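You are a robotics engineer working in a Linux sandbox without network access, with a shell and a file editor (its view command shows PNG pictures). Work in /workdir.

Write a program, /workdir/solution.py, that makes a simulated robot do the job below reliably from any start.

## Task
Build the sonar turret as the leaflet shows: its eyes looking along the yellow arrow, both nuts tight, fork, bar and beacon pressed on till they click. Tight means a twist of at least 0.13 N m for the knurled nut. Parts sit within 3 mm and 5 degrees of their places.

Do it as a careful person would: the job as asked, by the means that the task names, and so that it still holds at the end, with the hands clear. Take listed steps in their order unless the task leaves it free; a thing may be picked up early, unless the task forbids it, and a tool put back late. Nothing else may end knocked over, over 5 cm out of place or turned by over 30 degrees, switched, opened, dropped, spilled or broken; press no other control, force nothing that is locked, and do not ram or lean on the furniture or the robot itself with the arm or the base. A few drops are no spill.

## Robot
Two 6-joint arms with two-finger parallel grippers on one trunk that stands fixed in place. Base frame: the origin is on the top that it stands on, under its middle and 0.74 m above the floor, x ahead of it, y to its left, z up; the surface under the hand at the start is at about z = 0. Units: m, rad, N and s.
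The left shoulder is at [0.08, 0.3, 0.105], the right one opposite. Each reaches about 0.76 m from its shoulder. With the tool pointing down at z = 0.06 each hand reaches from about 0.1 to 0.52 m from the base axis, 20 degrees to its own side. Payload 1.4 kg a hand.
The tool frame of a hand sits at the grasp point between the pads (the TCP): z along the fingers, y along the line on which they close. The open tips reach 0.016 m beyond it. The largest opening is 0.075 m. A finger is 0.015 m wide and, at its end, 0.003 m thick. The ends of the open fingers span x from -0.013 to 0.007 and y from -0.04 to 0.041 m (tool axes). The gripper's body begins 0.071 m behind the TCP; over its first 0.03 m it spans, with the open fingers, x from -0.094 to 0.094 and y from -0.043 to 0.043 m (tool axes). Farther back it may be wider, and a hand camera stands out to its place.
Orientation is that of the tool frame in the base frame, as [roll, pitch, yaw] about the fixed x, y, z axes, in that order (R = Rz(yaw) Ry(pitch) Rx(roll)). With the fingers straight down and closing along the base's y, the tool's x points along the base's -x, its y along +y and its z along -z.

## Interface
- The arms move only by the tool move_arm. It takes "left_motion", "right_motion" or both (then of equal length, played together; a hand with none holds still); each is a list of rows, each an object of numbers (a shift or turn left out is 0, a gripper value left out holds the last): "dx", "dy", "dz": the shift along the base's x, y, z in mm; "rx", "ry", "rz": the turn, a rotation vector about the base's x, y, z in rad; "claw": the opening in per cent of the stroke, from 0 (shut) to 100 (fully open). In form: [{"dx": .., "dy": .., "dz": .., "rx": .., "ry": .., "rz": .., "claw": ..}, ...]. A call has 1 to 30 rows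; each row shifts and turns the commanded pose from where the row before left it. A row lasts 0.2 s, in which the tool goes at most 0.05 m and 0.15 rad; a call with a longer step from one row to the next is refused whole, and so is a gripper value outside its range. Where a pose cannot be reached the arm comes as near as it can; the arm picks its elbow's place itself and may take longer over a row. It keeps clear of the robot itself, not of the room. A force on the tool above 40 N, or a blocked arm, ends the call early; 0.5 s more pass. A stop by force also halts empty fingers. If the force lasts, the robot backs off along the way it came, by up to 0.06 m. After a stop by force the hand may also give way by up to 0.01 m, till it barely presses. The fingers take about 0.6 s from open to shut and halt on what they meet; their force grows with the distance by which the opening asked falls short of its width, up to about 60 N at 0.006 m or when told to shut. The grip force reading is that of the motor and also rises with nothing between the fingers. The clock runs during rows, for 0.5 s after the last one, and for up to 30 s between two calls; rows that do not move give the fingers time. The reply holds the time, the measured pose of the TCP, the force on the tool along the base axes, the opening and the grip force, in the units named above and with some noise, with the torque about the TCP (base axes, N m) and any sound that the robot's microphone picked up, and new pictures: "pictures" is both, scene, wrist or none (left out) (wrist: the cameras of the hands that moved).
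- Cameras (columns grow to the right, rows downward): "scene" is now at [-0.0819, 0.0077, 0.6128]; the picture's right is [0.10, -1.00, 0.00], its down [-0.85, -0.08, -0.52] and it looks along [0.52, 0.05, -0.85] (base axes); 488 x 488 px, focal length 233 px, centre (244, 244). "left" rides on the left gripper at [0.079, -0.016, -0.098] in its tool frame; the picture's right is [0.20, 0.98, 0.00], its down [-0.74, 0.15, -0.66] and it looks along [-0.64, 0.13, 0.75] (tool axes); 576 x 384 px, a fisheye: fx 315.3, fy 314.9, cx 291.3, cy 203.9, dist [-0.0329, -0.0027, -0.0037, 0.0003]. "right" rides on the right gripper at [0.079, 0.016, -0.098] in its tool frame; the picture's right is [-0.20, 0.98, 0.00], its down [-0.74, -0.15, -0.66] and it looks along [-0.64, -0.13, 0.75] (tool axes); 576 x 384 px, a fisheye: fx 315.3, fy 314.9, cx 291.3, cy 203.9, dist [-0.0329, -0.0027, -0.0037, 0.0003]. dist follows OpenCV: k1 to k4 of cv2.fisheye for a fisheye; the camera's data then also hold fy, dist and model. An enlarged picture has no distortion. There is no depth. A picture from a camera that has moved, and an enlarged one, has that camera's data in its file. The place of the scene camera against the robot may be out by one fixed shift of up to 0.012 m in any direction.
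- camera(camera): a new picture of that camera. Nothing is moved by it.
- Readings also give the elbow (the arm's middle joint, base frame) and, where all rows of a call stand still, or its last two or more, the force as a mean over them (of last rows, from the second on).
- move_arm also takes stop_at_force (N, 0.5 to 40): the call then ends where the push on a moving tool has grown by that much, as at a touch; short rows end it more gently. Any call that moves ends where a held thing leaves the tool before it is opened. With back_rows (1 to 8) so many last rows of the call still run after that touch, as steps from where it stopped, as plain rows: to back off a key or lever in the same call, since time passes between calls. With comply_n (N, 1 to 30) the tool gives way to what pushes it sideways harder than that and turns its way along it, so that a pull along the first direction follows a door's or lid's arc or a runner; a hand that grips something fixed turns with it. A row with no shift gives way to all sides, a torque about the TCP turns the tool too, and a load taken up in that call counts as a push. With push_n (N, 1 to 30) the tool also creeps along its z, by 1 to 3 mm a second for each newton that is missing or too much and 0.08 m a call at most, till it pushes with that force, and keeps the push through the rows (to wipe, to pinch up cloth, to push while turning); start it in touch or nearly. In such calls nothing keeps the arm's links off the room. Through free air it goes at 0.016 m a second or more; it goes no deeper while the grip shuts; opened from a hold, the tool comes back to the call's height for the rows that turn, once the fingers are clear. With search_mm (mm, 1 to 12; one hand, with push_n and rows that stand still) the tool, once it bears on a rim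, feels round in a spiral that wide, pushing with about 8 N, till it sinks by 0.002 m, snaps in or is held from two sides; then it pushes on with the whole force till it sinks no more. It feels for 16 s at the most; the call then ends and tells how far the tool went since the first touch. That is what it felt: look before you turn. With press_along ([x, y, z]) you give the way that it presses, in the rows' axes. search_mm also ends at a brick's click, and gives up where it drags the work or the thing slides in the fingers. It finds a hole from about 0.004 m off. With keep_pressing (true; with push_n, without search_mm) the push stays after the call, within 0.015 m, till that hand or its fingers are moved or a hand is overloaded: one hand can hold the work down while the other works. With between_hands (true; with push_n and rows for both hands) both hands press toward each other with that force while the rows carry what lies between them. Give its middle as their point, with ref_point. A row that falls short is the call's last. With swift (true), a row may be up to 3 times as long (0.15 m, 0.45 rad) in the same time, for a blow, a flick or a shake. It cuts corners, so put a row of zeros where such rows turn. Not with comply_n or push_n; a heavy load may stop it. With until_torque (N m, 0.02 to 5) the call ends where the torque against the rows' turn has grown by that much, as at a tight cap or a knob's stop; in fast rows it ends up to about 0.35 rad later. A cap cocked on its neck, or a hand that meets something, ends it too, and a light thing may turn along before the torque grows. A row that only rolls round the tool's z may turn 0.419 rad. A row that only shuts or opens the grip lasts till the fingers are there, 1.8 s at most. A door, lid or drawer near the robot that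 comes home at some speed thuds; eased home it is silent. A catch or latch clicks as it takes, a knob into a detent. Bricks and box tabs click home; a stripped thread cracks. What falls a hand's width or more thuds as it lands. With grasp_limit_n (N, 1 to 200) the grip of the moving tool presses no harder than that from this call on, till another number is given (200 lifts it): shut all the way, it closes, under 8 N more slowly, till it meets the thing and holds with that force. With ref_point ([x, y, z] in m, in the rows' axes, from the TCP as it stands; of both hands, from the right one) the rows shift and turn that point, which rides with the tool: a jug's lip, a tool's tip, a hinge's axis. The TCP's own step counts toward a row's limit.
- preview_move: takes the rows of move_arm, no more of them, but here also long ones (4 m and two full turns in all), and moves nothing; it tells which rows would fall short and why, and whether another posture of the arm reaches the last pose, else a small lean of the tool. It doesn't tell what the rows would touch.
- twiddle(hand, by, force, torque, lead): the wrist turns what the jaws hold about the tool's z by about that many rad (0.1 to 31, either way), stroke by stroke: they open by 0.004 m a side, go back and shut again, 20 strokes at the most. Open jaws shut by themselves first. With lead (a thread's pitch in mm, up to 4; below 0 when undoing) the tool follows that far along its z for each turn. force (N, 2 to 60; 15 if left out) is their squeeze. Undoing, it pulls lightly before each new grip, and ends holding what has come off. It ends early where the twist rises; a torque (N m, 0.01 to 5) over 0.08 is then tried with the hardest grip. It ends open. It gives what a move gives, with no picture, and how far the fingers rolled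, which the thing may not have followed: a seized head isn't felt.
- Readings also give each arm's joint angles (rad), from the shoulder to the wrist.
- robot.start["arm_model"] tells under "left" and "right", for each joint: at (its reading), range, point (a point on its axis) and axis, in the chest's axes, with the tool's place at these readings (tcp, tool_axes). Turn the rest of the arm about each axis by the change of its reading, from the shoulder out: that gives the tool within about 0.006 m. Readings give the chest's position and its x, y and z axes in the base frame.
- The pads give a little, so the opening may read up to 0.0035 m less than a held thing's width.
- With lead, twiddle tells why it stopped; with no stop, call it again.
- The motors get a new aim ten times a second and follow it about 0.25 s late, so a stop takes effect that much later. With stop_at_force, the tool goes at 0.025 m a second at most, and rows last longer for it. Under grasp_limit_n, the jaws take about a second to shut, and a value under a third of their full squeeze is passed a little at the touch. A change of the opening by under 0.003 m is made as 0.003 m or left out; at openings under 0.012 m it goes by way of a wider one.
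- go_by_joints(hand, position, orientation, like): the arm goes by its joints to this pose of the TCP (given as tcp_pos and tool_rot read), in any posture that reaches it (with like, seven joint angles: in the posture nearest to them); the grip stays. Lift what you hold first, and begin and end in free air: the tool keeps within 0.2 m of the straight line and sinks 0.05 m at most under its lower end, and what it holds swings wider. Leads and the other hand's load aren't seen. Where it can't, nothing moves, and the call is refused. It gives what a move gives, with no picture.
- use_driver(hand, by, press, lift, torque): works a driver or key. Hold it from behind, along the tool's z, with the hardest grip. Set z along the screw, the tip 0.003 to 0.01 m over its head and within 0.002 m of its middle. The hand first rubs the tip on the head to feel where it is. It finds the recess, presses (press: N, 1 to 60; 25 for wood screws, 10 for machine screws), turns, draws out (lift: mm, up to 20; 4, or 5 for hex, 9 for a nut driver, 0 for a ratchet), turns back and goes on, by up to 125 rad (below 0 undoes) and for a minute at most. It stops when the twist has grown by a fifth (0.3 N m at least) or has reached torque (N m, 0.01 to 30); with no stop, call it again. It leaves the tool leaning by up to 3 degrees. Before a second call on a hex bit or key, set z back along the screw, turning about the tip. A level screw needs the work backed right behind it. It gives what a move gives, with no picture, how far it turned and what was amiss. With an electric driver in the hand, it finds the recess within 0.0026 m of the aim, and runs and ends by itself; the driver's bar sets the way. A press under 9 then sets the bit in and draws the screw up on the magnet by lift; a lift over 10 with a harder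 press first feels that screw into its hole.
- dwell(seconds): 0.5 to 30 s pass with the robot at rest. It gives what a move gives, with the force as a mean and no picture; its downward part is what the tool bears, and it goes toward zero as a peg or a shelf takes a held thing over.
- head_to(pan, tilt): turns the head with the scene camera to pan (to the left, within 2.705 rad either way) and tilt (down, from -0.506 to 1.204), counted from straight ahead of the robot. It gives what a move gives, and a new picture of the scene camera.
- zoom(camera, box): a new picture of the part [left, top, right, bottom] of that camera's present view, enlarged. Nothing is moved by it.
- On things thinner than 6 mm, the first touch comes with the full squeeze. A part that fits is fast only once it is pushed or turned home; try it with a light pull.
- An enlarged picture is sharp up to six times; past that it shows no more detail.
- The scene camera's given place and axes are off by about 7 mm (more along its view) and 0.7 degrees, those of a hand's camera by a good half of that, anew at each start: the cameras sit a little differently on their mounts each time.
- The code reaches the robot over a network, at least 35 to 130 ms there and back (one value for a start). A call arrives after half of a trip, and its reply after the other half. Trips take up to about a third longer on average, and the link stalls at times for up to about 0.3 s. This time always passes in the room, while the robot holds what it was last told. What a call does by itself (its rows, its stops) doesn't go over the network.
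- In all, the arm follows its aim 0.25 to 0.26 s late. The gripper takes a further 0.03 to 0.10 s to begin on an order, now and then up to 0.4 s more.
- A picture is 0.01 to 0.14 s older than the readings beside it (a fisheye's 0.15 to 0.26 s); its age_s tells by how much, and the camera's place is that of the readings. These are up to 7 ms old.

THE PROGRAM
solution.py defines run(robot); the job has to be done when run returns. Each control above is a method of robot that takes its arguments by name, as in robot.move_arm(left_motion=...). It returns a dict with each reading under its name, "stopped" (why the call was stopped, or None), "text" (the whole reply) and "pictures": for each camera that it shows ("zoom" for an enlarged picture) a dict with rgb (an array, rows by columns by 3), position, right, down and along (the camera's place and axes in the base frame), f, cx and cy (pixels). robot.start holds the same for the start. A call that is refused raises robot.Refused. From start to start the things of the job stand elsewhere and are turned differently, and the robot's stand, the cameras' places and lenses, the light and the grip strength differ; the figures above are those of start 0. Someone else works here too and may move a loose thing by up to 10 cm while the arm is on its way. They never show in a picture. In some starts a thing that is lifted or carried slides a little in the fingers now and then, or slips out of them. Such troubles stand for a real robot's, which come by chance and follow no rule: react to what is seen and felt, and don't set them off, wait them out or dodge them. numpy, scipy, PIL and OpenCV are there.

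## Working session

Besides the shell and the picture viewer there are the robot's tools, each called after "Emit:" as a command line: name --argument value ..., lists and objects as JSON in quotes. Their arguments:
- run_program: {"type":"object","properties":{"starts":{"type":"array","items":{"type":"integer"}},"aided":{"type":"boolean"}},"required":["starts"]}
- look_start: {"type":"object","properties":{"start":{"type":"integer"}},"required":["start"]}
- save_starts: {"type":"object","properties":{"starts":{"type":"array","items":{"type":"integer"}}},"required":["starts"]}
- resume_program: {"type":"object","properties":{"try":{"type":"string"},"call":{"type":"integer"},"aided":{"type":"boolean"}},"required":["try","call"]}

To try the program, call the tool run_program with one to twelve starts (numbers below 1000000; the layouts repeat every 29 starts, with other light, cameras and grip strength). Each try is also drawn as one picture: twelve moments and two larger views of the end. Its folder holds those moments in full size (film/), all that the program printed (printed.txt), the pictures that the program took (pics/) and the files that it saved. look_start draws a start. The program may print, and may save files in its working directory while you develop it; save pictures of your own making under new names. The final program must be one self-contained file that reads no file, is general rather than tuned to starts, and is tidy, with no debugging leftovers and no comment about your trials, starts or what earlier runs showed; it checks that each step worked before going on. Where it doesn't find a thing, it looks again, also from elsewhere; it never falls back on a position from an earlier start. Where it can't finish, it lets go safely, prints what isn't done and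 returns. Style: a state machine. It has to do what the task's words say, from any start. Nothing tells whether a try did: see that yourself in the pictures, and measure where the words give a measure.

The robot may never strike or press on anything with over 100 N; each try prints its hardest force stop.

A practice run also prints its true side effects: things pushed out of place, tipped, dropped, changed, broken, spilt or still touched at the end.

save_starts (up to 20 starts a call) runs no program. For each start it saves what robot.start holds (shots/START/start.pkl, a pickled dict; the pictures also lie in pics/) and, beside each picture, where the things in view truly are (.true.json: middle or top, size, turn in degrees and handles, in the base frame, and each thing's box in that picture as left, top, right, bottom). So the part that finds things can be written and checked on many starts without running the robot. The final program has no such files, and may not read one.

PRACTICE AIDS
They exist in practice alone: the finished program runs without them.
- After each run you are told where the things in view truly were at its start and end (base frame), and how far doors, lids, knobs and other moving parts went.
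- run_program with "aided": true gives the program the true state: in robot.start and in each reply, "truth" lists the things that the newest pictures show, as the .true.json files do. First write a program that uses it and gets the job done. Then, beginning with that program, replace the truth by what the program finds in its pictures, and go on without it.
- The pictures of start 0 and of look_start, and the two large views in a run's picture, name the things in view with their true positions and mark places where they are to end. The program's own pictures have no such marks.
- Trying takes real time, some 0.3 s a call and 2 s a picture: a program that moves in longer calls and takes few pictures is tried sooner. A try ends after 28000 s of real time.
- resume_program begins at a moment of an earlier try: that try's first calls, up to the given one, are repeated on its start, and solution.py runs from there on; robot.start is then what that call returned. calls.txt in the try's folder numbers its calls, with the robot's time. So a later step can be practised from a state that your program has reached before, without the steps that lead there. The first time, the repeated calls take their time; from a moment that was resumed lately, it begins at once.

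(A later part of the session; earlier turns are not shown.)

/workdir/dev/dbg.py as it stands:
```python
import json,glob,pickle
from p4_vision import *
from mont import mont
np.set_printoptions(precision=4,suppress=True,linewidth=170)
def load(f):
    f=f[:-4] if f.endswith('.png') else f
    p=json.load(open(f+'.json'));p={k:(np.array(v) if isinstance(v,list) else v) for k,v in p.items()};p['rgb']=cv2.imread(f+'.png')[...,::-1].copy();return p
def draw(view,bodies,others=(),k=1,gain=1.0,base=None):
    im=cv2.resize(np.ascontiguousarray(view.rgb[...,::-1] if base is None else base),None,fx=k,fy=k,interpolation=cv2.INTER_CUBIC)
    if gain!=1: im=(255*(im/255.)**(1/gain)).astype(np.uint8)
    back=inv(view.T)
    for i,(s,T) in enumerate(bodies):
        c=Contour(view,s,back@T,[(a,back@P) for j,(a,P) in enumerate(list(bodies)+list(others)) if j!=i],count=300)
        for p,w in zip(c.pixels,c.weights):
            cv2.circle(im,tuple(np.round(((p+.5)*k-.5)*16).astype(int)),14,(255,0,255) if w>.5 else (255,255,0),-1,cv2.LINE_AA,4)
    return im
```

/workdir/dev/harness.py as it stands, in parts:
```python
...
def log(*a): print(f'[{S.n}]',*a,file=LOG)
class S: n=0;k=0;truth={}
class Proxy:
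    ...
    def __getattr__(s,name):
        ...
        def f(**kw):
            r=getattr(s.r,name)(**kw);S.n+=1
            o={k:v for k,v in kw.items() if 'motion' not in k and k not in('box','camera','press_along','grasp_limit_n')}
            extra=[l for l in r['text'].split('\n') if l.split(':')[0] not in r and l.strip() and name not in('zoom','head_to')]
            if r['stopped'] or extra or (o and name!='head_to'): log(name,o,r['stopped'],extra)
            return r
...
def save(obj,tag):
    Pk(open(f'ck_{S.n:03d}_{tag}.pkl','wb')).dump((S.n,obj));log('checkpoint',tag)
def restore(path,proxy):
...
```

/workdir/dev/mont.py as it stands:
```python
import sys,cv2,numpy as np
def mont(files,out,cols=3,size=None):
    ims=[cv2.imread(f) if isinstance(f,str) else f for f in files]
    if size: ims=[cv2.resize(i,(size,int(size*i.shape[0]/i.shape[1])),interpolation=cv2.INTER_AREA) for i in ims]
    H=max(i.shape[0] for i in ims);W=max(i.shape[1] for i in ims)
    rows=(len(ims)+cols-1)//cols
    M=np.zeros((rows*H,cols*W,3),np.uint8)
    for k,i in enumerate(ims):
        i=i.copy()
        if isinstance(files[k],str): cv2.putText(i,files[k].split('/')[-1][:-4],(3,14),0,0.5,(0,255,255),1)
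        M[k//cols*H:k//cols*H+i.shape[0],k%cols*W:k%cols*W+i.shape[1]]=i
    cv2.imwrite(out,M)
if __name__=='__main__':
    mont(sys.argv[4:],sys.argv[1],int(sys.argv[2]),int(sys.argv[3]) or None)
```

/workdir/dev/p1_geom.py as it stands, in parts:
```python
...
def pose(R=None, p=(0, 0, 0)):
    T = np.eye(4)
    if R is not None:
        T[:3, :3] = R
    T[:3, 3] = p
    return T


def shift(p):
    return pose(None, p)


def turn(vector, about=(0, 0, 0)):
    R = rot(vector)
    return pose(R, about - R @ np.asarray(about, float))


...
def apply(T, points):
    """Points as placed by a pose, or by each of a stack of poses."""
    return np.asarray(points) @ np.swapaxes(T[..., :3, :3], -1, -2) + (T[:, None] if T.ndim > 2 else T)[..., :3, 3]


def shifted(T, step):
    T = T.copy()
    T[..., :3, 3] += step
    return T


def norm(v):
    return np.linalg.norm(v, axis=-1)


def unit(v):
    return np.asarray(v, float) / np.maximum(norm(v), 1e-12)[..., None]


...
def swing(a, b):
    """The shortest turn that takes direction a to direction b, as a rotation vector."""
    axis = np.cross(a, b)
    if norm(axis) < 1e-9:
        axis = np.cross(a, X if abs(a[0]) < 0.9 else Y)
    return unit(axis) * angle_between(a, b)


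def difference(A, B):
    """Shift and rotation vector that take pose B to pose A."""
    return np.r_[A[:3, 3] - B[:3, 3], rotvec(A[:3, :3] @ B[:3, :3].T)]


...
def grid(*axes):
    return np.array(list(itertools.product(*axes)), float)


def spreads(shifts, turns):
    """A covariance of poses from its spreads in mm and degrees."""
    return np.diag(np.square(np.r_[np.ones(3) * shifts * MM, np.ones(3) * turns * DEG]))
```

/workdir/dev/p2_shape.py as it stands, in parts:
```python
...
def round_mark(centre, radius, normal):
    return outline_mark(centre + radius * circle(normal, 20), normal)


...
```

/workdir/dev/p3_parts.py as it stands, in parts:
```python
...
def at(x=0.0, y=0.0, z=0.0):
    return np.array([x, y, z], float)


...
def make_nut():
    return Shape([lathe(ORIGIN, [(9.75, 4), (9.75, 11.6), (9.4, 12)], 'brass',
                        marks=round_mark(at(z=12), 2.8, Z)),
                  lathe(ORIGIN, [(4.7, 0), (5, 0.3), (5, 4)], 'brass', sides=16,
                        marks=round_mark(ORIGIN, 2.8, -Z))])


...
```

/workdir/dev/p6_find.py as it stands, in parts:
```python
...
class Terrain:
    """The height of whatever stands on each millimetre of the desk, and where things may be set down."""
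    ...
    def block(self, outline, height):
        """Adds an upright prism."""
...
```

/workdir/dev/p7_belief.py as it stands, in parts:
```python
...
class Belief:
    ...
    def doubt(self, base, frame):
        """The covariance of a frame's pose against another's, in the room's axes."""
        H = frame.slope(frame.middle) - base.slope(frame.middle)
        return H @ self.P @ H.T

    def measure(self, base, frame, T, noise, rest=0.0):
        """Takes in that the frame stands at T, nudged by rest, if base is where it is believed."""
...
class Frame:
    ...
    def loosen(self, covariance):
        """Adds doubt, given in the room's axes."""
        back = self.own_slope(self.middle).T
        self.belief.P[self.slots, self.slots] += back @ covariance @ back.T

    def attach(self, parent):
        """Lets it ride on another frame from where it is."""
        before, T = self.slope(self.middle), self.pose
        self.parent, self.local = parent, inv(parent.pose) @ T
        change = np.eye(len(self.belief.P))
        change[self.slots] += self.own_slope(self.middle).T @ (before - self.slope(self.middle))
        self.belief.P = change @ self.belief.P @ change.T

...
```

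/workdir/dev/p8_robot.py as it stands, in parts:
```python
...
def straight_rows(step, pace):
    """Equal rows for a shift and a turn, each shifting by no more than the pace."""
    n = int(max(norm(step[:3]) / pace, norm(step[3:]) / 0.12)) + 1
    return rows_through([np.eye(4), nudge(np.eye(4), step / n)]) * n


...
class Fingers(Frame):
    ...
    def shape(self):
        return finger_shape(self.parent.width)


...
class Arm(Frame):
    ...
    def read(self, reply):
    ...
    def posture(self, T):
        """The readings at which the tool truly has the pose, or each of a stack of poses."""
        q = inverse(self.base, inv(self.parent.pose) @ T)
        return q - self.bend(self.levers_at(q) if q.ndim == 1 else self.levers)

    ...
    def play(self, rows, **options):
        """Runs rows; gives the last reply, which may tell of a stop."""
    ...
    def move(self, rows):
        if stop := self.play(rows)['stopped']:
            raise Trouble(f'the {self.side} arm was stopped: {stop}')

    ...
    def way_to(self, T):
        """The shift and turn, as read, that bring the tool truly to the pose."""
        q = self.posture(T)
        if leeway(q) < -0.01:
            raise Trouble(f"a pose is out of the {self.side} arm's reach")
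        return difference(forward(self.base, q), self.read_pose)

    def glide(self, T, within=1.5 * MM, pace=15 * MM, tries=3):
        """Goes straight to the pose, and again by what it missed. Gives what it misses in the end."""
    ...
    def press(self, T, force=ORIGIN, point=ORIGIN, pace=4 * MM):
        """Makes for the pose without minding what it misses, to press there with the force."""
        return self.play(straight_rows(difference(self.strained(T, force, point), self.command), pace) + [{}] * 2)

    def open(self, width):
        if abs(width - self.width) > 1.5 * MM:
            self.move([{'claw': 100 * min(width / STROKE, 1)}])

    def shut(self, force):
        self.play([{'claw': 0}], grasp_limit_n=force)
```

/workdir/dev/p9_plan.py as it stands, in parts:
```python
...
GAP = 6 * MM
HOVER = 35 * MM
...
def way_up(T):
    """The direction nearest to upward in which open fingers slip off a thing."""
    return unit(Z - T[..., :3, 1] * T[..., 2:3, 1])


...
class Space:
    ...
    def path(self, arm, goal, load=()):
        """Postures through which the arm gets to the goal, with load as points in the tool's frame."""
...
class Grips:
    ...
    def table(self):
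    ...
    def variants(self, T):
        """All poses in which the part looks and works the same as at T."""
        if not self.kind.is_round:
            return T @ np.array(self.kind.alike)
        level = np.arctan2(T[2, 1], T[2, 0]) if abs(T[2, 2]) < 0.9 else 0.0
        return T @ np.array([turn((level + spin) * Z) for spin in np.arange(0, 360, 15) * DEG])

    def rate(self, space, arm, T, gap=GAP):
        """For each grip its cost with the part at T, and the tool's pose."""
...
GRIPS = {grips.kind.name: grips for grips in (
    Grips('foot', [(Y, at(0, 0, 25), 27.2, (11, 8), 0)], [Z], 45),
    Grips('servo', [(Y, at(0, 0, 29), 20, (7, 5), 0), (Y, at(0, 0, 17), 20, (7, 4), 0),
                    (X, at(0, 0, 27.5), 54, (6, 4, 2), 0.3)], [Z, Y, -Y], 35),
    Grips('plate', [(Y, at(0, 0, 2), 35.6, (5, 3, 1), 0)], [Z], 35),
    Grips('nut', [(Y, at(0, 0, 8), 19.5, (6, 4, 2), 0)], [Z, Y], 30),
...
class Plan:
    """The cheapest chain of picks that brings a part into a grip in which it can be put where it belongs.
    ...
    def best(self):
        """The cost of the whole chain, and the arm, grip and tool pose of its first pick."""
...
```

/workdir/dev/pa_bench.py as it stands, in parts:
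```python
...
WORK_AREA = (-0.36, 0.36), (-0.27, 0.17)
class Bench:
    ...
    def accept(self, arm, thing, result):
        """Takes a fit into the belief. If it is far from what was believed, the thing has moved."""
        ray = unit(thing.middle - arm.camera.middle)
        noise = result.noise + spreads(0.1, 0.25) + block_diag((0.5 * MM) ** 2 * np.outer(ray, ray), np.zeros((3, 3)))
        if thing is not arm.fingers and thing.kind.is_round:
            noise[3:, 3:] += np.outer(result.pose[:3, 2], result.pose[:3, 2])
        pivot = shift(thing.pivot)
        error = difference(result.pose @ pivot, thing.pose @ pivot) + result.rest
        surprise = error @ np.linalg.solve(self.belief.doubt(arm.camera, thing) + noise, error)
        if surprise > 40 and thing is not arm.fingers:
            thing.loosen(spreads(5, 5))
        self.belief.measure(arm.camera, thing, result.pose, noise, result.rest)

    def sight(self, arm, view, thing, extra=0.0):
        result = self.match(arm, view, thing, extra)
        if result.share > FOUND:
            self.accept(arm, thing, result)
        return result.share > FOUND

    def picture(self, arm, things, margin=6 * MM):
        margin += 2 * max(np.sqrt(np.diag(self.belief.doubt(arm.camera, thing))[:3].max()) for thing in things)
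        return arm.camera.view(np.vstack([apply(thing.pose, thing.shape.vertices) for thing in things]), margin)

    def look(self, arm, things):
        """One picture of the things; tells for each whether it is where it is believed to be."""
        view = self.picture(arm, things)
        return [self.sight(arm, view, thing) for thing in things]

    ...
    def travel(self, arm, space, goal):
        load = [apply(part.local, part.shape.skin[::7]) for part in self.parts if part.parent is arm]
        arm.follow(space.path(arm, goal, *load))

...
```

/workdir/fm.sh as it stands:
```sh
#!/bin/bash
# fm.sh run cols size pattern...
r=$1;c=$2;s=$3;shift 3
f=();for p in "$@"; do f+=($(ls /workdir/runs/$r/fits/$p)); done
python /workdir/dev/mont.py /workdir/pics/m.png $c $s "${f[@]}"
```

View /workdir/pics/m.png

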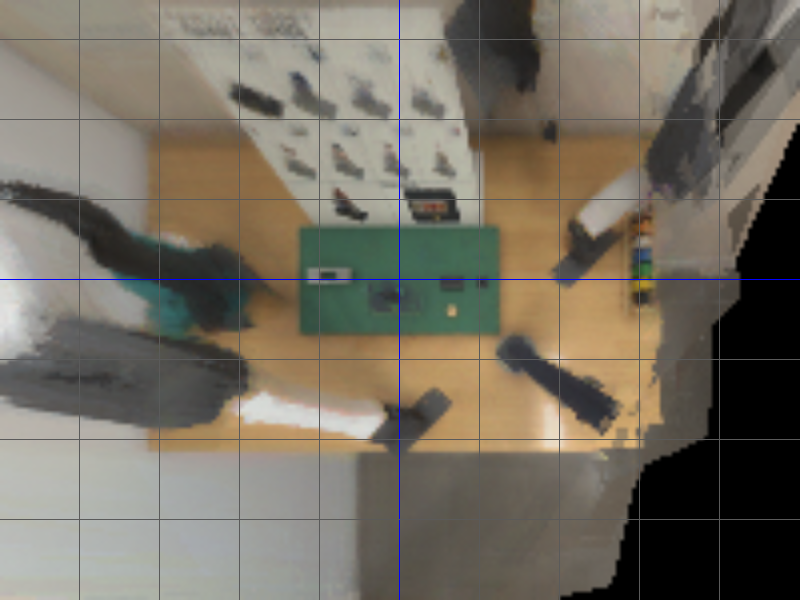

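```bash
cd /workdir/dev; cat > pb_hands.py <<'E'
from pa_bench import *


# ---------------------------------------------------------------- taking, setting down and offering parts

class Joint:
    """Where a part belongs: at the seat, in the frame of its base, which it enters from the height entry above."""

    def __init__(self, part, base, seat, entry, marks):
        self.part, self.base, self.seat, self.entry, self.marks = part, base, shift(seat * MM), entry * MM, marks
        self.grips = GRIPS[part.name]

    @property
    def up(self):
        return self.base.pose[:3, 2]

    def place(self, height=0.0):
        return self.base.pose @ shift(height * Z) @ self.seat

    def offset(self):
        """How far the part is from its seat, in the base's axes."""
        T = inv(self.base.pose) @ self.part.pose
        if self.part.kind.is_round:
            return np.r_[T[:3, 3] - self.seat[:3, 3], swing(Z, T[:3, 2])]
        return min((difference(T, seat) for seat in self.grips.variants(self.seat)), key=lambda e: norm(e[3:]))


class Hands(Bench):
    def take(self, part, arm, grip, tool):
        grips = GRIPS[part.name]
        width, hold, up = grips.table[1][grip], inv(part.pose) @ tool, way_up(tool)
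        arm.open(width + 2 * GAP)
        self.travel(arm, self.space(), arm.posture(shifted(tool, up * HOVER)))
        self.look(arm, [part])
        arm.glide(shifted(part.pose @ hold, up * 0.012), 2 * MM, 0.02, 2)
        self.look(arm, [part])
        arm.glide(part.pose @ hold, 1 * MM, 8 * MM)
        arm.shut(grips.force)
        log('width', arm.width * 1e3, width * 1e3, difference(arm.pose, part.pose @ hold) * U)
        axes = np.kron(np.eye(2), arm.pose[:3, :3])
        part.attach(arm)
        part.loosen(axes @ spreads((0.5, 2, 0.5), (3, 2, 3)) @ axes.T)
        self.belief.measure(arm, part, arm.pose @ inv(hold), axes @ spreads((5, 0.4, 5), (1.5, 10, 1.5)) @ axes.T)
        arm.glide(shifted(arm.pose, HOVER * Z), 3 * MM, 0.012, 1)
        self.look(arm, [part])

    def let_go(self, part, arm, base):
        arm.press(arm.pose)
        part.attach(base)
        arm.open(arm.width + 8 * MM)
        part.loosen(spreads(1.5, 2))
        arm.glide(shifted(arm.pose, HOVER * way_up(arm.pose)), 3 * MM, 0.01, 1)

    def set_down(self, part, arm, tool, resting):
        self.travel(arm, self.space(), arm.posture(shifted(tool, HOVER * Z)))
        arm.glide(shifted(tool, 8 * MM * Z), 2 * MM, 0.015, 1)
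        arm.press(shifted(tool, -4 * MM * Z))
        log('down', difference(arm.pose, tool) * U)
        self.let_go(part, arm, self.room)
        part.put(self.room, resting, spreads((5, 5, 1), (3, 3, 10)))
        self.look(arm, [part])

    def centre(self, arm, joint, height):
        """Brings the held part over its seat, sinking toward the height."""
        for _ in range(5):
            e = joint.offset()
            if norm(e[:2]) < 0.4 * MM and norm(e[3:]) < 0.8 * DEG and e[2] < height + 1.5 * MM:
                break
            step = arm.way_to(joint.place(max(min(e[2], height), joint.entry + MM)) @ inv(joint.part.local))
            arm.move(straight_rows(step, 6 * MM) + [{}])
            log('  centre', joint.offset() * U)

    def inspect(self, arm, joint):
        view = self.picture(arm, [joint.part, joint.base])
        return [self.sight(arm, view, thing) for thing in joint.marks + [joint.part]]

    def carry(self, arm, joint):
        space = self.space()
        places = joint.grips.variants(joint.place())
        costs = space.costs(arm, places @ inv(joint.part.local), arm.width, GAP / 2)
        joint.seat = inv(joint.base.pose) @ places[costs.argmin()]
        log('goal cost', costs.min())
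        self.travel(arm, space, arm.posture(joint.place(joint.entry + 0.018) @ inv(joint.part.local)))
        self.look(arm, joint.marks)
E
cat > xs.py <<'E'
from harness import *
import pb_hands
from pb_hands import *
pb_hands.log=log;pb_hands.U=U
def force(b,arm):
    r=b.link.reply;return np.array(r.get(arm.side+'_mean force',r[arm.side+'_contact_force'])),np.array(r[arm.side+'_ft_torque'])
def back(path,robot):
    b=restore(path,Proxy(robot));b.__class__=Hands
    if not hasattr(b.ground,'usable'):
        a=Terrain();a.block(apply(b.board,grid(*WORK_AREA,(0,))),1);b.ground.usable=a.heights>0
    for arm in b.arms:
        if not hasattr(arm,'command'):arm.command=arm.read_pose
    return b
def fetch(b,j,limit=90,short=0):
    part=j.part;g=j.grips
    for k in range(4):
        t=time.time();space=b.space([part]);arm=b.left
        c,tools=g.rate(space,arm,j.place(short),GAP/2);c=np.where(tools[...,:3,2]@j.up<-np.cos(limit*DEG),c,np.inf)
        plan=Plan(g,space,{arm:c,b.right:c+np.inf},part.pose);cost,arm,grip,tool=plan.best()
        log('plan',part.name,round(cost,2),arm.side,grip,'direct',c[grip],'t',round(time.time()-t,1),'tool z',tool[:3,2])
        b.take(part,arm,grip,tool)
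        cost,tool,resting=plan.set_down(arm,part.local,arm.width)
        if c[grip]<cost: return arm
        log('set down',cost,resting[:3,3]*1e3,resting[:3,2]);b.set_down(part,arm,tool,resting)
def state(b,arm,j,tag=''):
    log(tag,j.offset()*U,*force(b,arm),'w',arm.width*1e3)
E
python - <<'E'
p='harness.py';s=open(p).read()
s=s.replace("""if l.split(':')[0] not in r and l.strip()""","""if l.split(':')[0] not in s.start and 'mean force' not in l and l.strip()""")
open(p,'w').write(s)
E
cd ..; cat > solution.py <<'E'
import os;os.environ['OMP_NUM_THREADS']='1';os.environ['OPENBLAS_NUM_THREADS']='1'
import sys;sys.path.insert(0,'/workdir/dev')
from xs import *
def run(robot):
    b=back('/workdir/runs/019_start0/ck_*plate.pkl',robot)
    foot,servo,plate,n1,n2=b.parts[:5]
    j=Joint(n2,foot,at(-50.1,0,45),11.2,[foot,plate])
    arm=fetch(b,j,3);b.carry(arm,j)
    b.centre(arm,j,j.entry+.005);b.inspect(arm,j);b.centre(arm,j,j.entry+.003);b.inspect(arm,j);state(b,arm,j,'hover');save((b,j),'nuthover')
    for f in (1,3,5):
        arm.press(j.place(j.entry-.001)@inv(n2.local),-f*j.up,n2.middle);state(b,arm,j,f'f{f}')
    b.inspect(arm,j);state(b,arm,j,'seen');save((b,j),'nuttouch')
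E
```

```text
(no output)
```

Emit:
resume_program --try "019_start0" --call 74

```text
start 0: the program crashed; ended at 134 s after 10 calls; force stops 0; side effects: none; picture: runs/025_start0/film.png
truly, at the start (base frame, m): turret foot middle [0.309, 0.108, 0.041], turned -135.0 degrees; blue pan servo middle [0.407, 0.284, 0.034], turned -52.0 degrees; clamp plate middle [0.458, 0.186, 0.025], turned -135.0 degrees; sonar sensor middle [0.219, 0.067, 0.019], turned 166.0 degrees; knurled nut middle [0.53, 0.24, 0.017], turned 31.0 degrees; knurled nut middle [0.447, 0.11, 0.017], turned 5.0 degrees; sensor fork middle [0.277, 0.212, 0.016], turned -152.0 degrees; top bar middle [0.267, -0.132, 0.019], turned -144.0 degrees; red beacon middle [0.198, 0.228, 0.009], turned -177.0 degrees; turret parts board middle [0.341, 0.077, 0.013], turned -135.0 degrees; leaflet middle [0.504, -0.087, 0.133], turned -135.0 degrees; teal club t-shirt middle [0.695, 0.439, 0.043], its own corners (two of the hem, then the upper outer ends) [[0.779, 0.532, 0.009], [0.692, 0.413, 0.002], [0.69, 0.582, 0.003], [0.797, 0.453, 0.001]], the middle of its top edge [0.583, 0.367, 0.011], 13% lying open
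truly, at the end (base frame, m): turret foot middle [0.309, 0.108, 0.041], turned -135.0 degrees; blue pan servo middle [0.316, 0.115, 0.049], turned -135.0 degrees; clamp plate middle [0.317, 0.115, 0.057], turned -135.0 degrees; sonar sensor middle [0.219, 0.067, 0.019], turned 166.0 degrees; knurled nut middle [0.338, 0.364, 0.006], turned 55.0 degrees; knurled nut middle [0.447, 0.11, 0.017], turned 5.0 degrees; sensor fork middle [0.277, 0.212, 0.016], turned -152.0 degrees; top bar middle [0.267, -0.132, 0.019], turned -144.0 degrees; red beacon middle [0.198, 0.228, 0.009], turned -177.0 degrees; turret parts board middle [0.341, 0.076, 0.013], turned -135.0 degrees; teal club t-shirt middle [0.695, 0.439, 0.043], its own corners (two of the hem, then the upper outer ends) [[0.779, 0.532, 0.009], [0.692, 0.413, 0.002], [0.69, 0.582, 0.003], [0.797, 0.453, 0.001]], the middle of its top edge [0.583, 0.367, 0.011], 13% lying open; leaflet middle [0.504, -0.087, 0.133], turned -135.0 degrees
Traceback (most recent call last):
  File "solution.py", line 8, in run
    arm=fetch(b,j,3);b.carry(arm,j)
  File "/workdir/dev/xs.py", line 24, in fetch
    log('set down',cost,resting[:3,3]*1e3,resting[:3,2]);b.set_down(part,arm,tool,resting)
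                                                         ~~~~~~~~~~^^^^^^^^^^^^^^^^^^^^^^^
  File "/workdir/dev/pb_hands.py", line 55, in set_down
    self.travel(arm, self.space(), arm.posture(shifted(tool, HOVER * Z)))
    ~~~~~~~~~~~^^^^^^^^^^^^^^^^^^^^^^^^^^^^^^^^^^^^^^^^^^^^^^^^^^^^^^^^^^
  File "/workdir/dev/pa_bench.py", line 143, in travel
    arm.follow(space.path(arm, goal, *load))
    ~~~~~~~~~~^^^^^^^^^^^^^^^^^^^^^^^^^^^^^^
  File "/workdir/dev/p8_robot.py", line 179, in follow
    self.move(rows)
    ~~~~~~~~~^^^^^^
  File "/workdir/dev/p8_robot.py", line 169, in move
    raise Trouble(f'the {self.side} arm was stopped: {stop}')
p8_robot.Trouble: the left arm was stopped: stopped in row 12 (left hand): the held thing left the tool; the commanded pose is now the measured one
```

```bash
cd /workdir; cut -c1-260 runs/025_start0/log.txt; ./fm.sh 025_start0 3 330 '*'
```

```text
[74] plan nut 4.85 left (np.int64(2), np.int64(46)) direct inf t 1.9 tool z [ 0.25 -0.11 -0.96]
[75] move_arm {} None ["left joints allow a turn about the tool's z of: [3.491, -0.698]"]
[76] move_arm {} None ["left joints allow a turn about the tool's z of: [1.571, -2.618]"]
[77]   see nut 0.75 e [-3.43  0.51 -0.56 -0.77  2.38  2.46] doubt [2.68 2.95 2.8  3.04 3.07 3.1 ]
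[78] move_arm {} None ["left joints allow a turn about the tool's z of: [1.571, -2.618]"]
[79]   see nut 0.72 e [-0.36  0.21 -0.44  0.01  0.02  1.79] doubt [1.09 1.05 1.23 0.56 0.57 3.08]
[80] move_arm {} None ["left joints allow a turn about the tool's z of: [1.571, -2.618]"]
[81] move_arm {} None ["left joints allow a turn about the tool's z of: [1.571, -2.618]"]
[81] width 18.8 19.5 [-0.82  0.84 -0.09 -0.49  0.12  0.03]
[82] move_arm {} None ["left joints allow a turn about the tool's z of: [1.571, -2.618]"]
[83]   see nut 0.71 e [-0.07 -0.25 -0.57  0.42 -0.24 -0.11] doubt [1.31 0.75 1.05 1.51 1.89 1.42]
[83] set down 4.4280115699862606 [336. 366.   0.] [0. 0. 1.]
[84] move_arm {} stopped in row 12 (left hand): the held thing left the tool; the commanded pose is now the measured one ["left joints allow a turn about the tool's z of: [2.094, -2.269]", 'stopped in row 12 (left hand): the held thing left the tool; the comma
```

View /workdir/pics/m.png

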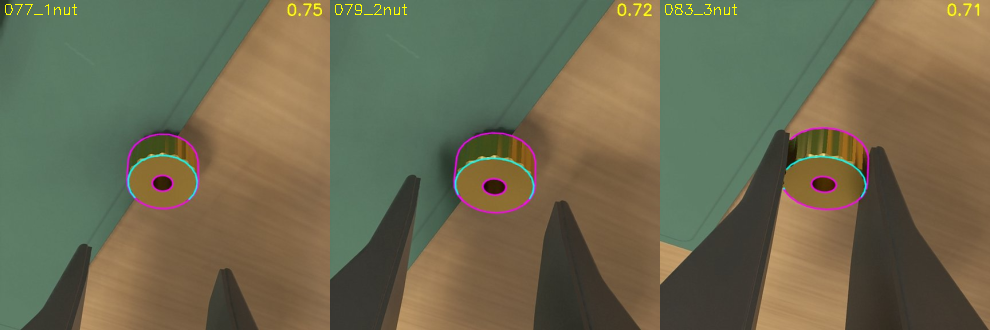

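```bash
cd /workdir; tail -1 runs/025_start0/log.txt | cut -c240-; tail -12 runs/025_start0/calls.txt; ls runs/025_start0/film; python dev/mont.py pics/m.png 3 400 $(ls runs/025_start0/film/* | tail -3)
```

```text
t the tool; the commanded pose is now the measured one']
73 118.3 s move_arm
74 118.4 s zoom
75 121.3 s move_arm
76 124.7 s move_arm
77 124.8 s zoom
78 126.0 s move_arm
79 126.0 s zoom
80 127.3 s move_arm
81 128.8 s move_arm
82 130.2 s move_arm
83 130.2 s zoom
84 134.0 s move_arm
00_0s.png
01_14s.png
02_25s.png
03_37s.png
04_43s.png
05_54s.png
06_72s.png
07_86s.png
08_92s.png
09_116s.png
10_125s.png
11_134s.png
```

View /workdir/pics/m.png

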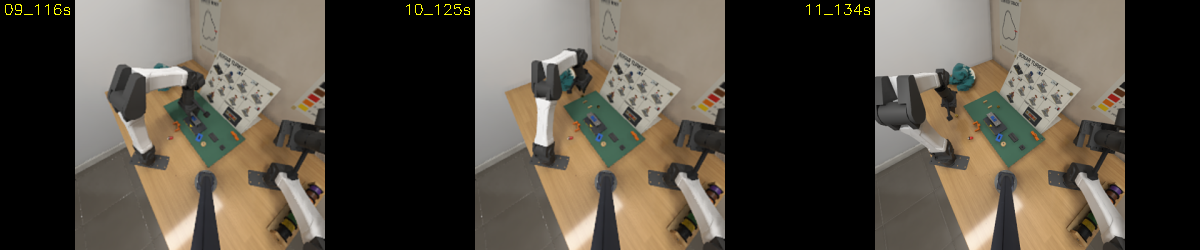

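```bash
cd /workdir; sed -i "s/and 'mean force' not in l and/and 'mean force' not in l and 'joints allow' not in l and 'stopped in row' not in l and/" dev/harness.py; cat > solution.py <<'E'
import os;os.environ['OMP_NUM_THREADS']='1';os.environ['OPENBLAS_NUM_THREADS']='1'
import sys;sys.path.insert(0,'/workdir/dev')
from xs import *
def run(robot):
    b=back('/workdir/runs/019_start0/ck_*plate.pkl',robot)
    foot,servo,plate,n1,n2=b.parts[:5]
    j=Joint(n2,foot,at(-50.1,0,45),11.2,[foot,plate])
    sd=b.set_down
    def set_down(part,arm,tool,resting):
        q0=arm.q
        for k in range(4):
            if k==0:arm.play([{}]*20)
            else: b.travel(arm,b.space(),arm.posture(shifted(tool,HOVER*Z)) if k%2 else q0)
            part.loosen(spreads(1,3));b.look(arm,[part]);log('in hand',apply(part.local,part.pivot)*1e3,part.local[:3,2],arm.width,b.link.reply['left_grip_force'])
        sd(part,arm,tool,resting)
    b.set_down=set_down
    arm=fetch(b,j,3);del b.set_down;b.carry(arm,j)
    b.centre(arm,j,j.entry+.005);b.inspect(arm,j);b.centre(arm,j,j.entry+.003);b.inspect(arm,j);state(b,arm,j,'hover');save((b,j),'nuthover')
    for f in (1,3,5):
        arm.press(j.place(j.entry-.001)@inv(n2.local),-f*j.up,n2.middle);state(b,arm,j,f'f{f}')
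    b.inspect(arm,j);state(b,arm,j,'seen');save((b,j),'nuttouch')
E
```

```text
(no output)
```

Emit:
resume_program --try "019_start0" --call 74

```text
start 0: the program crashed; ended at 138 s after 14 calls; force stops 0; side effects: st nut is still touched; picture: runs/026_start0/film.png
truly, at the start (base frame, m): turret foot middle [0.309, 0.108, 0.041], turned -135.0 degrees; blue pan servo middle [0.407, 0.284, 0.034], turned -52.0 degrees; clamp plate middle [0.458, 0.186, 0.025], turned -135.0 degrees; sonar sensor middle [0.219, 0.067, 0.019], turned 166.0 degrees; knurled nut middle [0.53, 0.24, 0.017], turned 31.0 degrees; knurled nut middle [0.447, 0.11, 0.017], turned 5.0 degrees; sensor fork middle [0.277, 0.212, 0.016], turned -152.0 degrees; top bar middle [0.267, -0.132, 0.019], turned -144.0 degrees; red beacon middle [0.198, 0.228, 0.009], turned -177.0 degrees; turret parts board middle [0.341, 0.077, 0.013], turned -135.0 degrees; leaflet middle [0.504, -0.087, 0.133], turned -135.0 degrees; teal club t-shirt middle [0.695, 0.439, 0.043], its own corners (two of the hem, then the upper outer ends) [[0.779, 0.532, 0.009], [0.692, 0.413, 0.002], [0.69, 0.582, 0.003], [0.797, 0.453, 0.001]], the middle of its top edge [0.583, 0.367, 0.011], 13% lying open
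truly, at the end (base frame, m): turret foot middle [0.309, 0.108, 0.041], turned -135.0 degrees; blue pan servo middle [0.316, 0.115, 0.049], turned -135.0 degrees; clamp plate middle [0.317, 0.115, 0.057], turned -135.0 degrees; sonar sensor middle [0.219, 0.067, 0.019], turned 166.0 degrees; knurled nut middle [0.53, 0.24, 0.049], turned 30.0 degrees; knurled nut middle [0.447, 0.11, 0.017], turned 5.0 degrees; sensor fork middle [0.277, 0.212, 0.016], turned -152.0 degrees; top bar middle [0.267, -0.132, 0.019], turned -144.0 degrees; red beacon middle [0.198, 0.228, 0.009], turned -177.0 degrees; teal club t-shirt middle [0.695, 0.439, 0.043], its own corners (two of the hem, then the upper outer ends) [[0.779, 0.532, 0.009], [0.692, 0.413, 0.002], [0.69, 0.582, 0.003], [0.797, 0.453, 0.001]], the middle of its top edge [0.583, 0.367, 0.011], 13% lying open; turret parts board middle [0.341, 0.076, 0.013], turned -135.0 degrees; leaflet middle [0.504, -0.087, 0.133], turned -135.0 degrees
Traceback (most recent call last):
  File "solution.py", line 17, in run
    arm=fetch(b,j,3);del b.set_down;b.carry(arm,j)
  File "/workdir/dev/xs.py", line 24, in fetch
    log('set down',cost,resting[:3,3]*1e3,resting[:3,2]);b.set_down(part,arm,tool,resting)
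                                                         ~~~~~~~~~~^^^^^^^^^^^^^^^^^^^^^^^
  File "solution.py", line 14, in set_down
    part.loosen(spreads(1,3));b.look(arm,[part]);log('in hand',apply(part.local,part.pivot)*1e3,part.local[:3,2],arm.width,b.link.reply['left_grip_force'])
                                                                                                                           ~~~~~~~~~~~~^^^^^^^^^^^^^^^^^^^
KeyError: 'left_grip_force'
```

```bash
cd /workdir; cut -c1-200 runs/026_start0/log.txt | sed 's/doubt.*//'
```

```text
[74] plan nut 4.85 left (np.int64(2), np.int64(46)) direct inf t 2.1 tool z [ 0.25 -0.11 -0.96]
[77]   see nut 0.73 e [-3.08  0.58 -0.39 -0.82  2.1   1.86] 
[80]   see nut 0.72 e [-0.66  0.93 -1.59 -0.21  0.29  0.48] 
[84] width 19.099999999999998 19.5 [-0.69 -0.1  -0.59  0.22  0.17 -0.01]
[86]   see nut 0.71 e [ 0.97 -0.88  0.57  0.23  1.6  -0.89] 
[86] set down 4.761964419419323 [336. 366.   0.] [-0. -0.  1.]
[88]   see nut 0.72 e [-0.02 -0.01  0.   -0.05  0.16 -1.75] 
```

```bash
cd /workdir; sed -i "s/,b.link.reply\['left_grip_force'\])/)/" solution.py; python - <<'E'
p='/workdir/dev/harness.py';s=open(p).read()
s=s.replace("S.n+=1\n","S.n+=1\n            if name!='zoom':S.r=r\n")
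open(p,'w').write(s)
p='/workdir/dev/xs.py';s=open(p).read()
s=s.replace("r=b.link.reply;return","r=S.r;return").replace("b.__class__=Hands","b.__class__=Hands;S.r=robot.start")
open(p,'w').write(s)
E
cat > lg.sh <<'E'
#!/bin/bash
# lg.sh [run] : compact log
d=$(ls -d /workdir/runs/${1:-*}* | tail -1); sed -e 's/ doubt.*//' -e 's/np.int64//g' -e 's/  */ /g' -e 's/\(\.[0-9][0-9]\)[0-9]*/\1/g' -e 's/\[ /[/g' $d/log.txt | cut -c1-${W:-170}
E
chmod +x lg.sh
```

```text
(no output)
```

Emit:
resume_program --try "019_start0" --call 74

```text
start 0: the program ran to its end; ended at 183 s after 55 calls; force stops 0; side effects: st nut is still touched; picture: runs/027_start0/film.png
truly, at the start (base frame, m): turret foot middle [0.309, 0.108, 0.041], turned -135.0 degrees; blue pan servo middle [0.407, 0.284, 0.034], turned -52.0 degrees; clamp plate middle [0.458, 0.186, 0.025], turned -135.0 degrees; sonar sensor middle [0.219, 0.067, 0.019], turned 166.0 degrees; knurled nut middle [0.53, 0.24, 0.017], turned 31.0 degrees; knurled nut middle [0.447, 0.11, 0.017], turned 5.0 degrees; sensor fork middle [0.277, 0.212, 0.016], turned -152.0 degrees; top bar middle [0.267, -0.132, 0.019], turned -144.0 degrees; red beacon middle [0.198, 0.228, 0.009], turned -177.0 degrees; turret parts board middle [0.341, 0.077, 0.013], turned -135.0 degrees; leaflet middle [0.504, -0.087, 0.133], turned -135.0 degrees; teal club t-shirt middle [0.695, 0.439, 0.043], its own corners (two of the hem, then the upper outer ends) [[0.779, 0.532, 0.009], [0.692, 0.413, 0.002], [0.69, 0.582, 0.003], [0.797, 0.453, 0.001]], the middle of its top edge [0.583, 0.367, 0.011], 13% lying open
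truly, at the end (base frame, m): turret foot middle [0.309, 0.108, 0.041], turned -135.0 degrees; blue pan servo middle [0.316, 0.115, 0.049], turned -135.0 degrees; clamp plate middle [0.317, 0.115, 0.057], turned -135.0 degrees; sonar sensor middle [0.219, 0.067, 0.019], turned 166.0 degrees; knurled nut middle [0.346, 0.145, 0.076], turned 103.0 degrees; knurled nut middle [0.447, 0.11, 0.017], turned 5.0 degrees; sensor fork middle [0.277, 0.212, 0.016], turned -152.0 degrees; top bar middle [0.267, -0.132, 0.019], turned -144.0 degrees; red beacon middle [0.198, 0.228, 0.009], turned -177.0 degrees; turret parts board middle [0.341, 0.076, 0.013], turned -135.0 degrees; leaflet middle [0.504, -0.087, 0.133], turned -135.0 degrees
```

```bash
cd /workdir; ./lg.sh
```

```text
[74] plan nut 4.85 left ((2), (46)) direct inf t 2.0 tool z [0.25 -0.11 -0.96]
[77] see nut 0.74 e [-3.16 0.66 -0.53 -0.79 2.46 2.28]
[80] see nut 0.72 e [-0.6 0.44 -0.53 -0.05 0.08 0.72]
[84] width 19.09 19.5 [-0.47 -0.67 -2.43 0.26 0.16 0.25]
[86] see nut 0.71 e [0.38 -0.58 -0.37 0.4 -0.25 0.53]
[86] set down 5.04 [336. 366. 0.] [0. 0. 1.]
[88] see nut 0.71 e [0.21 -0.03 -0.14 0.1 -0.22 0.14]
[88] in hand [0.41 -0.21 12.27] [-0.25 -0.01 -0.97] 0.01
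[90] see nut 0.71 e [0.11 -0.01 -0.14 -0.31 -0.25 -1.78]
[90] in hand [0.35 -0.26 12.39] [-0.25 -0.01 -0.97] 0.01
[92] see nut 0.71 e [-0.05 0.01 0.04 -0.04 0.13 -1.51]
[92] in hand [0.38 -0.27 12.36] [-0.25 -0.01 -0.97] 0.01
[94] see nut 0.71 e [0.01 0. -0. -0.25 -0.19 -2.69]
[94] in hand [0.38 -0.26 12.36] [-0.25 -0.01 -0.97] 0.01
[97] down [1.78 0.35 1.59 0.17 -0.5 0. ]
[101] see nut 0.74 e [3.05 1.02 3.05 -0.28 0.45 -1.15]
[101] plan nut 0.4 left ((2), (0)) direct 0.10 t 0.4 tool z [-0.01 -0.01 -1. ]
[104] see nut 0.73 e [-0. 0.24 1.39 0.26 0.13 1.81]
[106] see nut 0.69 e [0.7 -1.37 -0.15 -0.15 0.26 2.73]
[109] width 19.09 19.5 [-0.6 -0.13 -1.94 0.08 0.53 0.19]
[111] see nut 0.64 e [1. 0.11 -0.23 1.02 0.18 -0.14]
[111] goal cost 2.09
[113] see foot 0.84 e [-1.19 0.28 -1.46 -0.1 0.3 -0.08]
[113] see plate 0.86 e [0.05 -0.48 1.26 -0.07 -0.21 -0.16]
[114] centre [-0.33 -1.21 15.49 -0.04 -0.06 0. ]
[115] centre [0.1 -0.93 15.38 -0.04 -0.07 0. ]
[116] centre [0.74 -0.59 15.66 -0.04 -0.06 0. ]
[117] centre [-0.46 0.19 15.45 -0.04 -0.07 0. ]
[118] centre [-0.03 0.47 15.44 -0.05 -0.07 0. ]
[119] see foot 0.82 e [0.03 0.23 -0.81 0.15 0.09 0.12]
[119] see plate 0.86 e [0.02 -0.23 0.84 1.09 0.37 -0.2 ]
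[119] see nut 0.74 e [0.07 -0.01 -0.24 0.31 -0.23 0.29]
[120] centre [-0.15 0.52 15.54 0.13 -0.05 0. ]
[121] centre [-0.31 0.42 15.42 0.3 0.04 -0. ]
[122] centre [-0.24 0.34 15.32 0.3 0.04 -0. ]
[123] centre [0.22 0.65 15.09 0.2 0.17 -0. ]
[124] centre [0.08 0.66 15.1 0.19 0.12 -0. ]
[125] see foot 0.83 e [0.06 0.1 -0.79 0.07 0.14 0.07]
[125] see plate 0.86 e [-0. -0.18 0.22 1.12 0.38 -0.17]
[125] see nut 0.70 e [0.11 0.05 -0.2 0.23 -0.19 0.28]
[125] hover [0.05 0.61 15.35 0.23 0.17 -0. ] [0.2 0.5 4.7] [0.05 0. 0.04] w 18.8
[125] checkpoint nuthover
[126] f1 [-0.53 0.46 15.26 0.18 0.23 -0. ] [-3.22 0.94 1.77] [-0.01 0. -0.02] w 18.8
[127] f3 [-0.77 0.39 15.06 0.19 0.29 -0. ] [1.66 -0.57 6.64] [-0.02 0.04 0.01] w 18.8
[128] f5 [-1.22 0.26 14.76 0.26 0.39 -0. ] [-1.25 -0.13 6.55] [0.01 0. -0.01] w 18.8
[129] see foot 0.83 e [0.34 0.74 -1.07 0.4 0.06 0.12]
[129] see plate 0.85 e [0.18 0.32 -0.02 0.81 -0.19 0. ]
[129] see nut 0.71 e [0.09 0.08 -0.21 0.32 -0.24 0.23]
[129] seen [-0.74 0.46 14.97 0.34 0.34 -0. ] [-1.25 -0.13 6.55] [0.01 0. -0.01] w 18.8
[129] checkpoint nuttouch
```

```bash
cd /workdir; python - <<'E'
import json
for t in json.load(open('shots/0/pics/000_scene.true.json'))['things']:
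    if 'shirt' not in t['name']: print(t['name'],t.get('size'),t['centre'])
E
ls runs/027_start0/pics | grep png | tr '\n' ' '; python - <<'E'
import cv2,glob,numpy as np
f=sorted(glob.glob('/workdir/runs/027_start0/pics/*zoom*.png'))
a=cv2.imread(f[-6]);b=cv2.imread(f[-1])
a=cv2.resize(a[170:420,170:420],(576,576),interpolation=cv2.INTER_CUBIC)
cv2.imwrite('/workdir/pics/m.png',(255*(np.hstack([a,b])/255)**.7).astype(np.uint8))
E
```

```text
turret foot [0.14, 0.084, 0.059] [0.309, 0.108, 0.041]
blue pan servo [0.054, 0.02, 0.046] [0.407, 0.284, 0.034]
clamp plate [0.102, 0.036, 0.004] [0.458, 0.186, 0.025]
sonar sensor [0.046, 0.016, 0.027] [0.219, 0.067, 0.019]
knurled nut [0.02, 0.02, 0.012] [0.53, 0.24, 0.017]
knurled nut [0.02, 0.02, 0.012] [0.447, 0.11, 0.017]
sensor fork [0.058, 0.016, 0.048] [0.277, 0.212, 0.016]
top bar [0.062, 0.016, 0.016] [0.267, -0.132, 0.019]
red beacon [0.018, 0.018, 0.032] [0.198, 0.228, 0.009]
turret parts board [0.5, 0.27, 0.025] [0.341, 0.077, 0.013]
leaflet [0.42, 0.193, 0.265] [0.504, -0.087, 0.133]
090_zoom.png 094_zoom.png 097_zoom.png 104_zoom.png 106_zoom.png 109_zoom.png 111_zoom.png 113_zoom.png 121_zoom.png 125_zoom.png 127_zoom.png 132_zoom.png 135_zoom.png 141_zoom.png 148_zoom.png 152_zoom.png 
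```

View /workdir/pics/m.png

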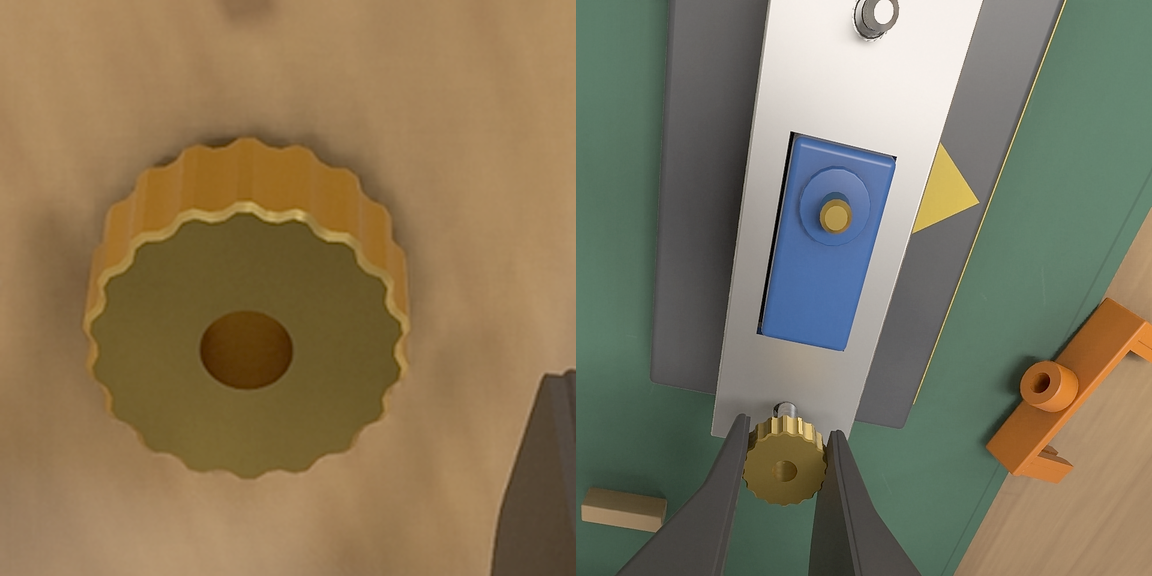

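```bash
cd /workdir; grep -n "find_missing\|calibrate\|follow" runs/015_start0/solution.py | cut -c1-220; cd dev; python - <<'E'
p='p3_parts.py';s=open(p).read()
s=s.replace("[(9.75, 4), (9.75, 11.6), (9.4, 12)]","[(9.65, 4), (9.95, 4.7), (9.95, 11.1), (9.4, 12)]").replace("round_mark(at(z=12), 2.8, Z)","round_mark(at(z=12), 2.85, Z)")
open(p,'w').write(s)
p='pa_bench.py';s=open(p).read()
s=s.replace('''        ray = unit(thing.middle - arm.camera.middle)
        noise = result.noise + spreads(0.1, 0.25) + block_diag((0.5 * MM) ** 2 * np.outer(ray, ray), np.zeros((3, 3)))
''','''        depth = (thing.middle - arm.camera.middle) * (0.002 + 0.15 * MM / thing.shape.radius)
        noise = result.noise + spreads(0.1, 0.25) + block_diag(np.outer(depth, depth), np.zeros((3, 3)))
''')
open(p,'w').write(s)
p='pb_hands.py';s=open(p).read()
s=s.replace('''    def inspect(self''','''    def sink(self, arm, joint, height, force):
        """Aims the held part at a height over its seat, to press with the force. Gives the height reached."""
        arm.press(joint.place(height) @ inv(joint.part.local), -force * joint.up, joint.part.pose[:3, 3])
        log('  sink', height * 1e3, force, joint.offset() * U)
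        return joint.offset()[2]

    def feel(self, joint, height, spread):
        """Takes in that the part touches its base at this height."""
        axes = np.kron(np.eye(2), joint.base.pose[:3, :3])
        self.belief.measure(joint.base, joint.part, shifted(joint.part.pose, (height - joint.offset()[2]) * joint.up),
                            axes @ spreads((100, 100, spread), 100) @ axes.T)

    def inspect(self''')
open(p,'w').write(s)
E
cd ..; cat > solution.py <<'E'
import os;os.environ['OMP_NUM_THREADS']='1';os.environ['OPENBLAS_NUM_THREADS']='1'
import sys;sys.path.insert(0,'/workdir/dev')
from xs import *
def run(robot):
    b,j=restore('/workdir/runs/027_start0/ck_*nuttouch.pkl',Proxy(robot));S.r=robot.start;arm=b.left;nut=j.part
    j.marks=[j.base];nut.loosen(spreads(3,1));b.inspect(arm,j);state(b,arm,j,'new model')
    b.feel(j,j.entry-.0004,.4);b.inspect(arm,j);state(b,arm,j,'felt')
    for k in range(4):
        b.sink(arm,j,j.entry+.005,0);b.centre(arm,j,j.entry+.003);b.sink(arm,j,j.entry-.002,2)
        b.inspect(arm,j);state(b,arm,j,'touch')
        if norm(j.offset()[:2])<.0007:break
    save((b,j),'nuton')
    b.sink(arm,j,j.entry-.002,5)
    a=arm.q[5];log('roll',a)
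    for k in range(5):
        j.seat=j.seat@turn(-.4*Z)
        b.sink(arm,j,j.entry-.002,5);state(b,arm,j,'turn')
    b.inspect(arm,j);state(b,arm,j,'turned');save((b,j),'nutturned')
E
sed -i 's/        log(.goal cost., costs.min())/&/' dev/pb_hands.py; python - <<'E'
import sys;sys.path.insert(0,'/workdir/dev');import os;os.chdir('/tmp')
from xs import *
b,j=restore('/workdir/runs/027_start0/ck_*nuttouch.pkl',None);print(b.left.q,b.left.posture(j.place(.01)@turn(-.4*Z)@inv(j.part.local)))
b.feel(j,j.entry,.4);print(j.offset()*U)
E
```

```text
6:    b.left.follow([np.array([0,-.3,-.1,1.4,0,0]),PARKED['left']]);b.right.follow([PARKED['right']])
7:    v=b.aim_head();b.find_missing(v,spreads(1.5,3))
10:    b.calibrate(b.left,[b.parts[0]])
[-0.38  0.25  0.12  1.17 -0.02 -1.06] [-0.41  0.32  0.05  1.19 -0.02 -0.68]
[-1.69  0.27 13.01  0.18  0.5  -0.  ]
```

Emit:
resume_program --try "027_start0" --call 129

```text
start 0: the program ran to its end; ended at 227 s after 41 calls; force stops 0; side effects: st nut is still touched; picture: runs/028_start0/film.png
truly, at the start (base frame, m): turret foot middle [0.309, 0.108, 0.041], turned -135.0 degrees; blue pan servo middle [0.407, 0.284, 0.034], turned -52.0 degrees; clamp plate middle [0.458, 0.186, 0.025], turned -135.0 degrees; sonar sensor middle [0.219, 0.067, 0.019], turned 166.0 degrees; knurled nut middle [0.53, 0.24, 0.017], turned 31.0 degrees; knurled nut middle [0.447, 0.11, 0.017], turned 5.0 degrees; sensor fork middle [0.277, 0.212, 0.016], turned -152.0 degrees; top bar middle [0.267, -0.132, 0.019], turned -144.0 degrees; red beacon middle [0.198, 0.228, 0.009], turned -177.0 degrees; turret parts board middle [0.341, 0.077, 0.013], turned -135.0 degrees; leaflet middle [0.504, -0.087, 0.133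], turned -135.0 degrees; teal club t-shirt middle [0.695, 0.439, 0.043], its own corners (two of the hem, then the upper outer ends) [[0.779, 0.532, 0.009], [0.692, 0.413, 0.002], [0.69, 0.582, 0.003], [0.797, 0.453, 0.001]], the middle of its top edge [0.583, 0.367, 0.011], 13% lying open
truly, at the end (base frame, m): turret foot middle [0.309, 0.108, 0.041], turned -135.0 degrees; blue pan servo middle [0.316, 0.115, 0.049], turned -135.0 degrees; clamp plate middle [0.317, 0.115, 0.057], turned -135.0 degrees; sonar sensor middle [0.219, 0.066, 0.019], turned 166.0 degrees; knurled nut middle [0.345, 0.144, 0.07], turned -23.0 degrees; knurled nut middle [0.447, 0.11, 0.017], turned 5.0 degrees; sensor fork middle [0.276, 0.212, 0.016], turned -152.0 degrees; top bar middle [0.267, -0.132, 0.019], turned -144.0 degrees; red beacon middle [0.198, 0.228, 0.009], turned -177.0 degrees; turret parts board middle [0.341, 0.076, 0.013], turned -135.0 degrees; leaflet middle [0.504, -0.087, 0.133], turned -135.0 degrees
```

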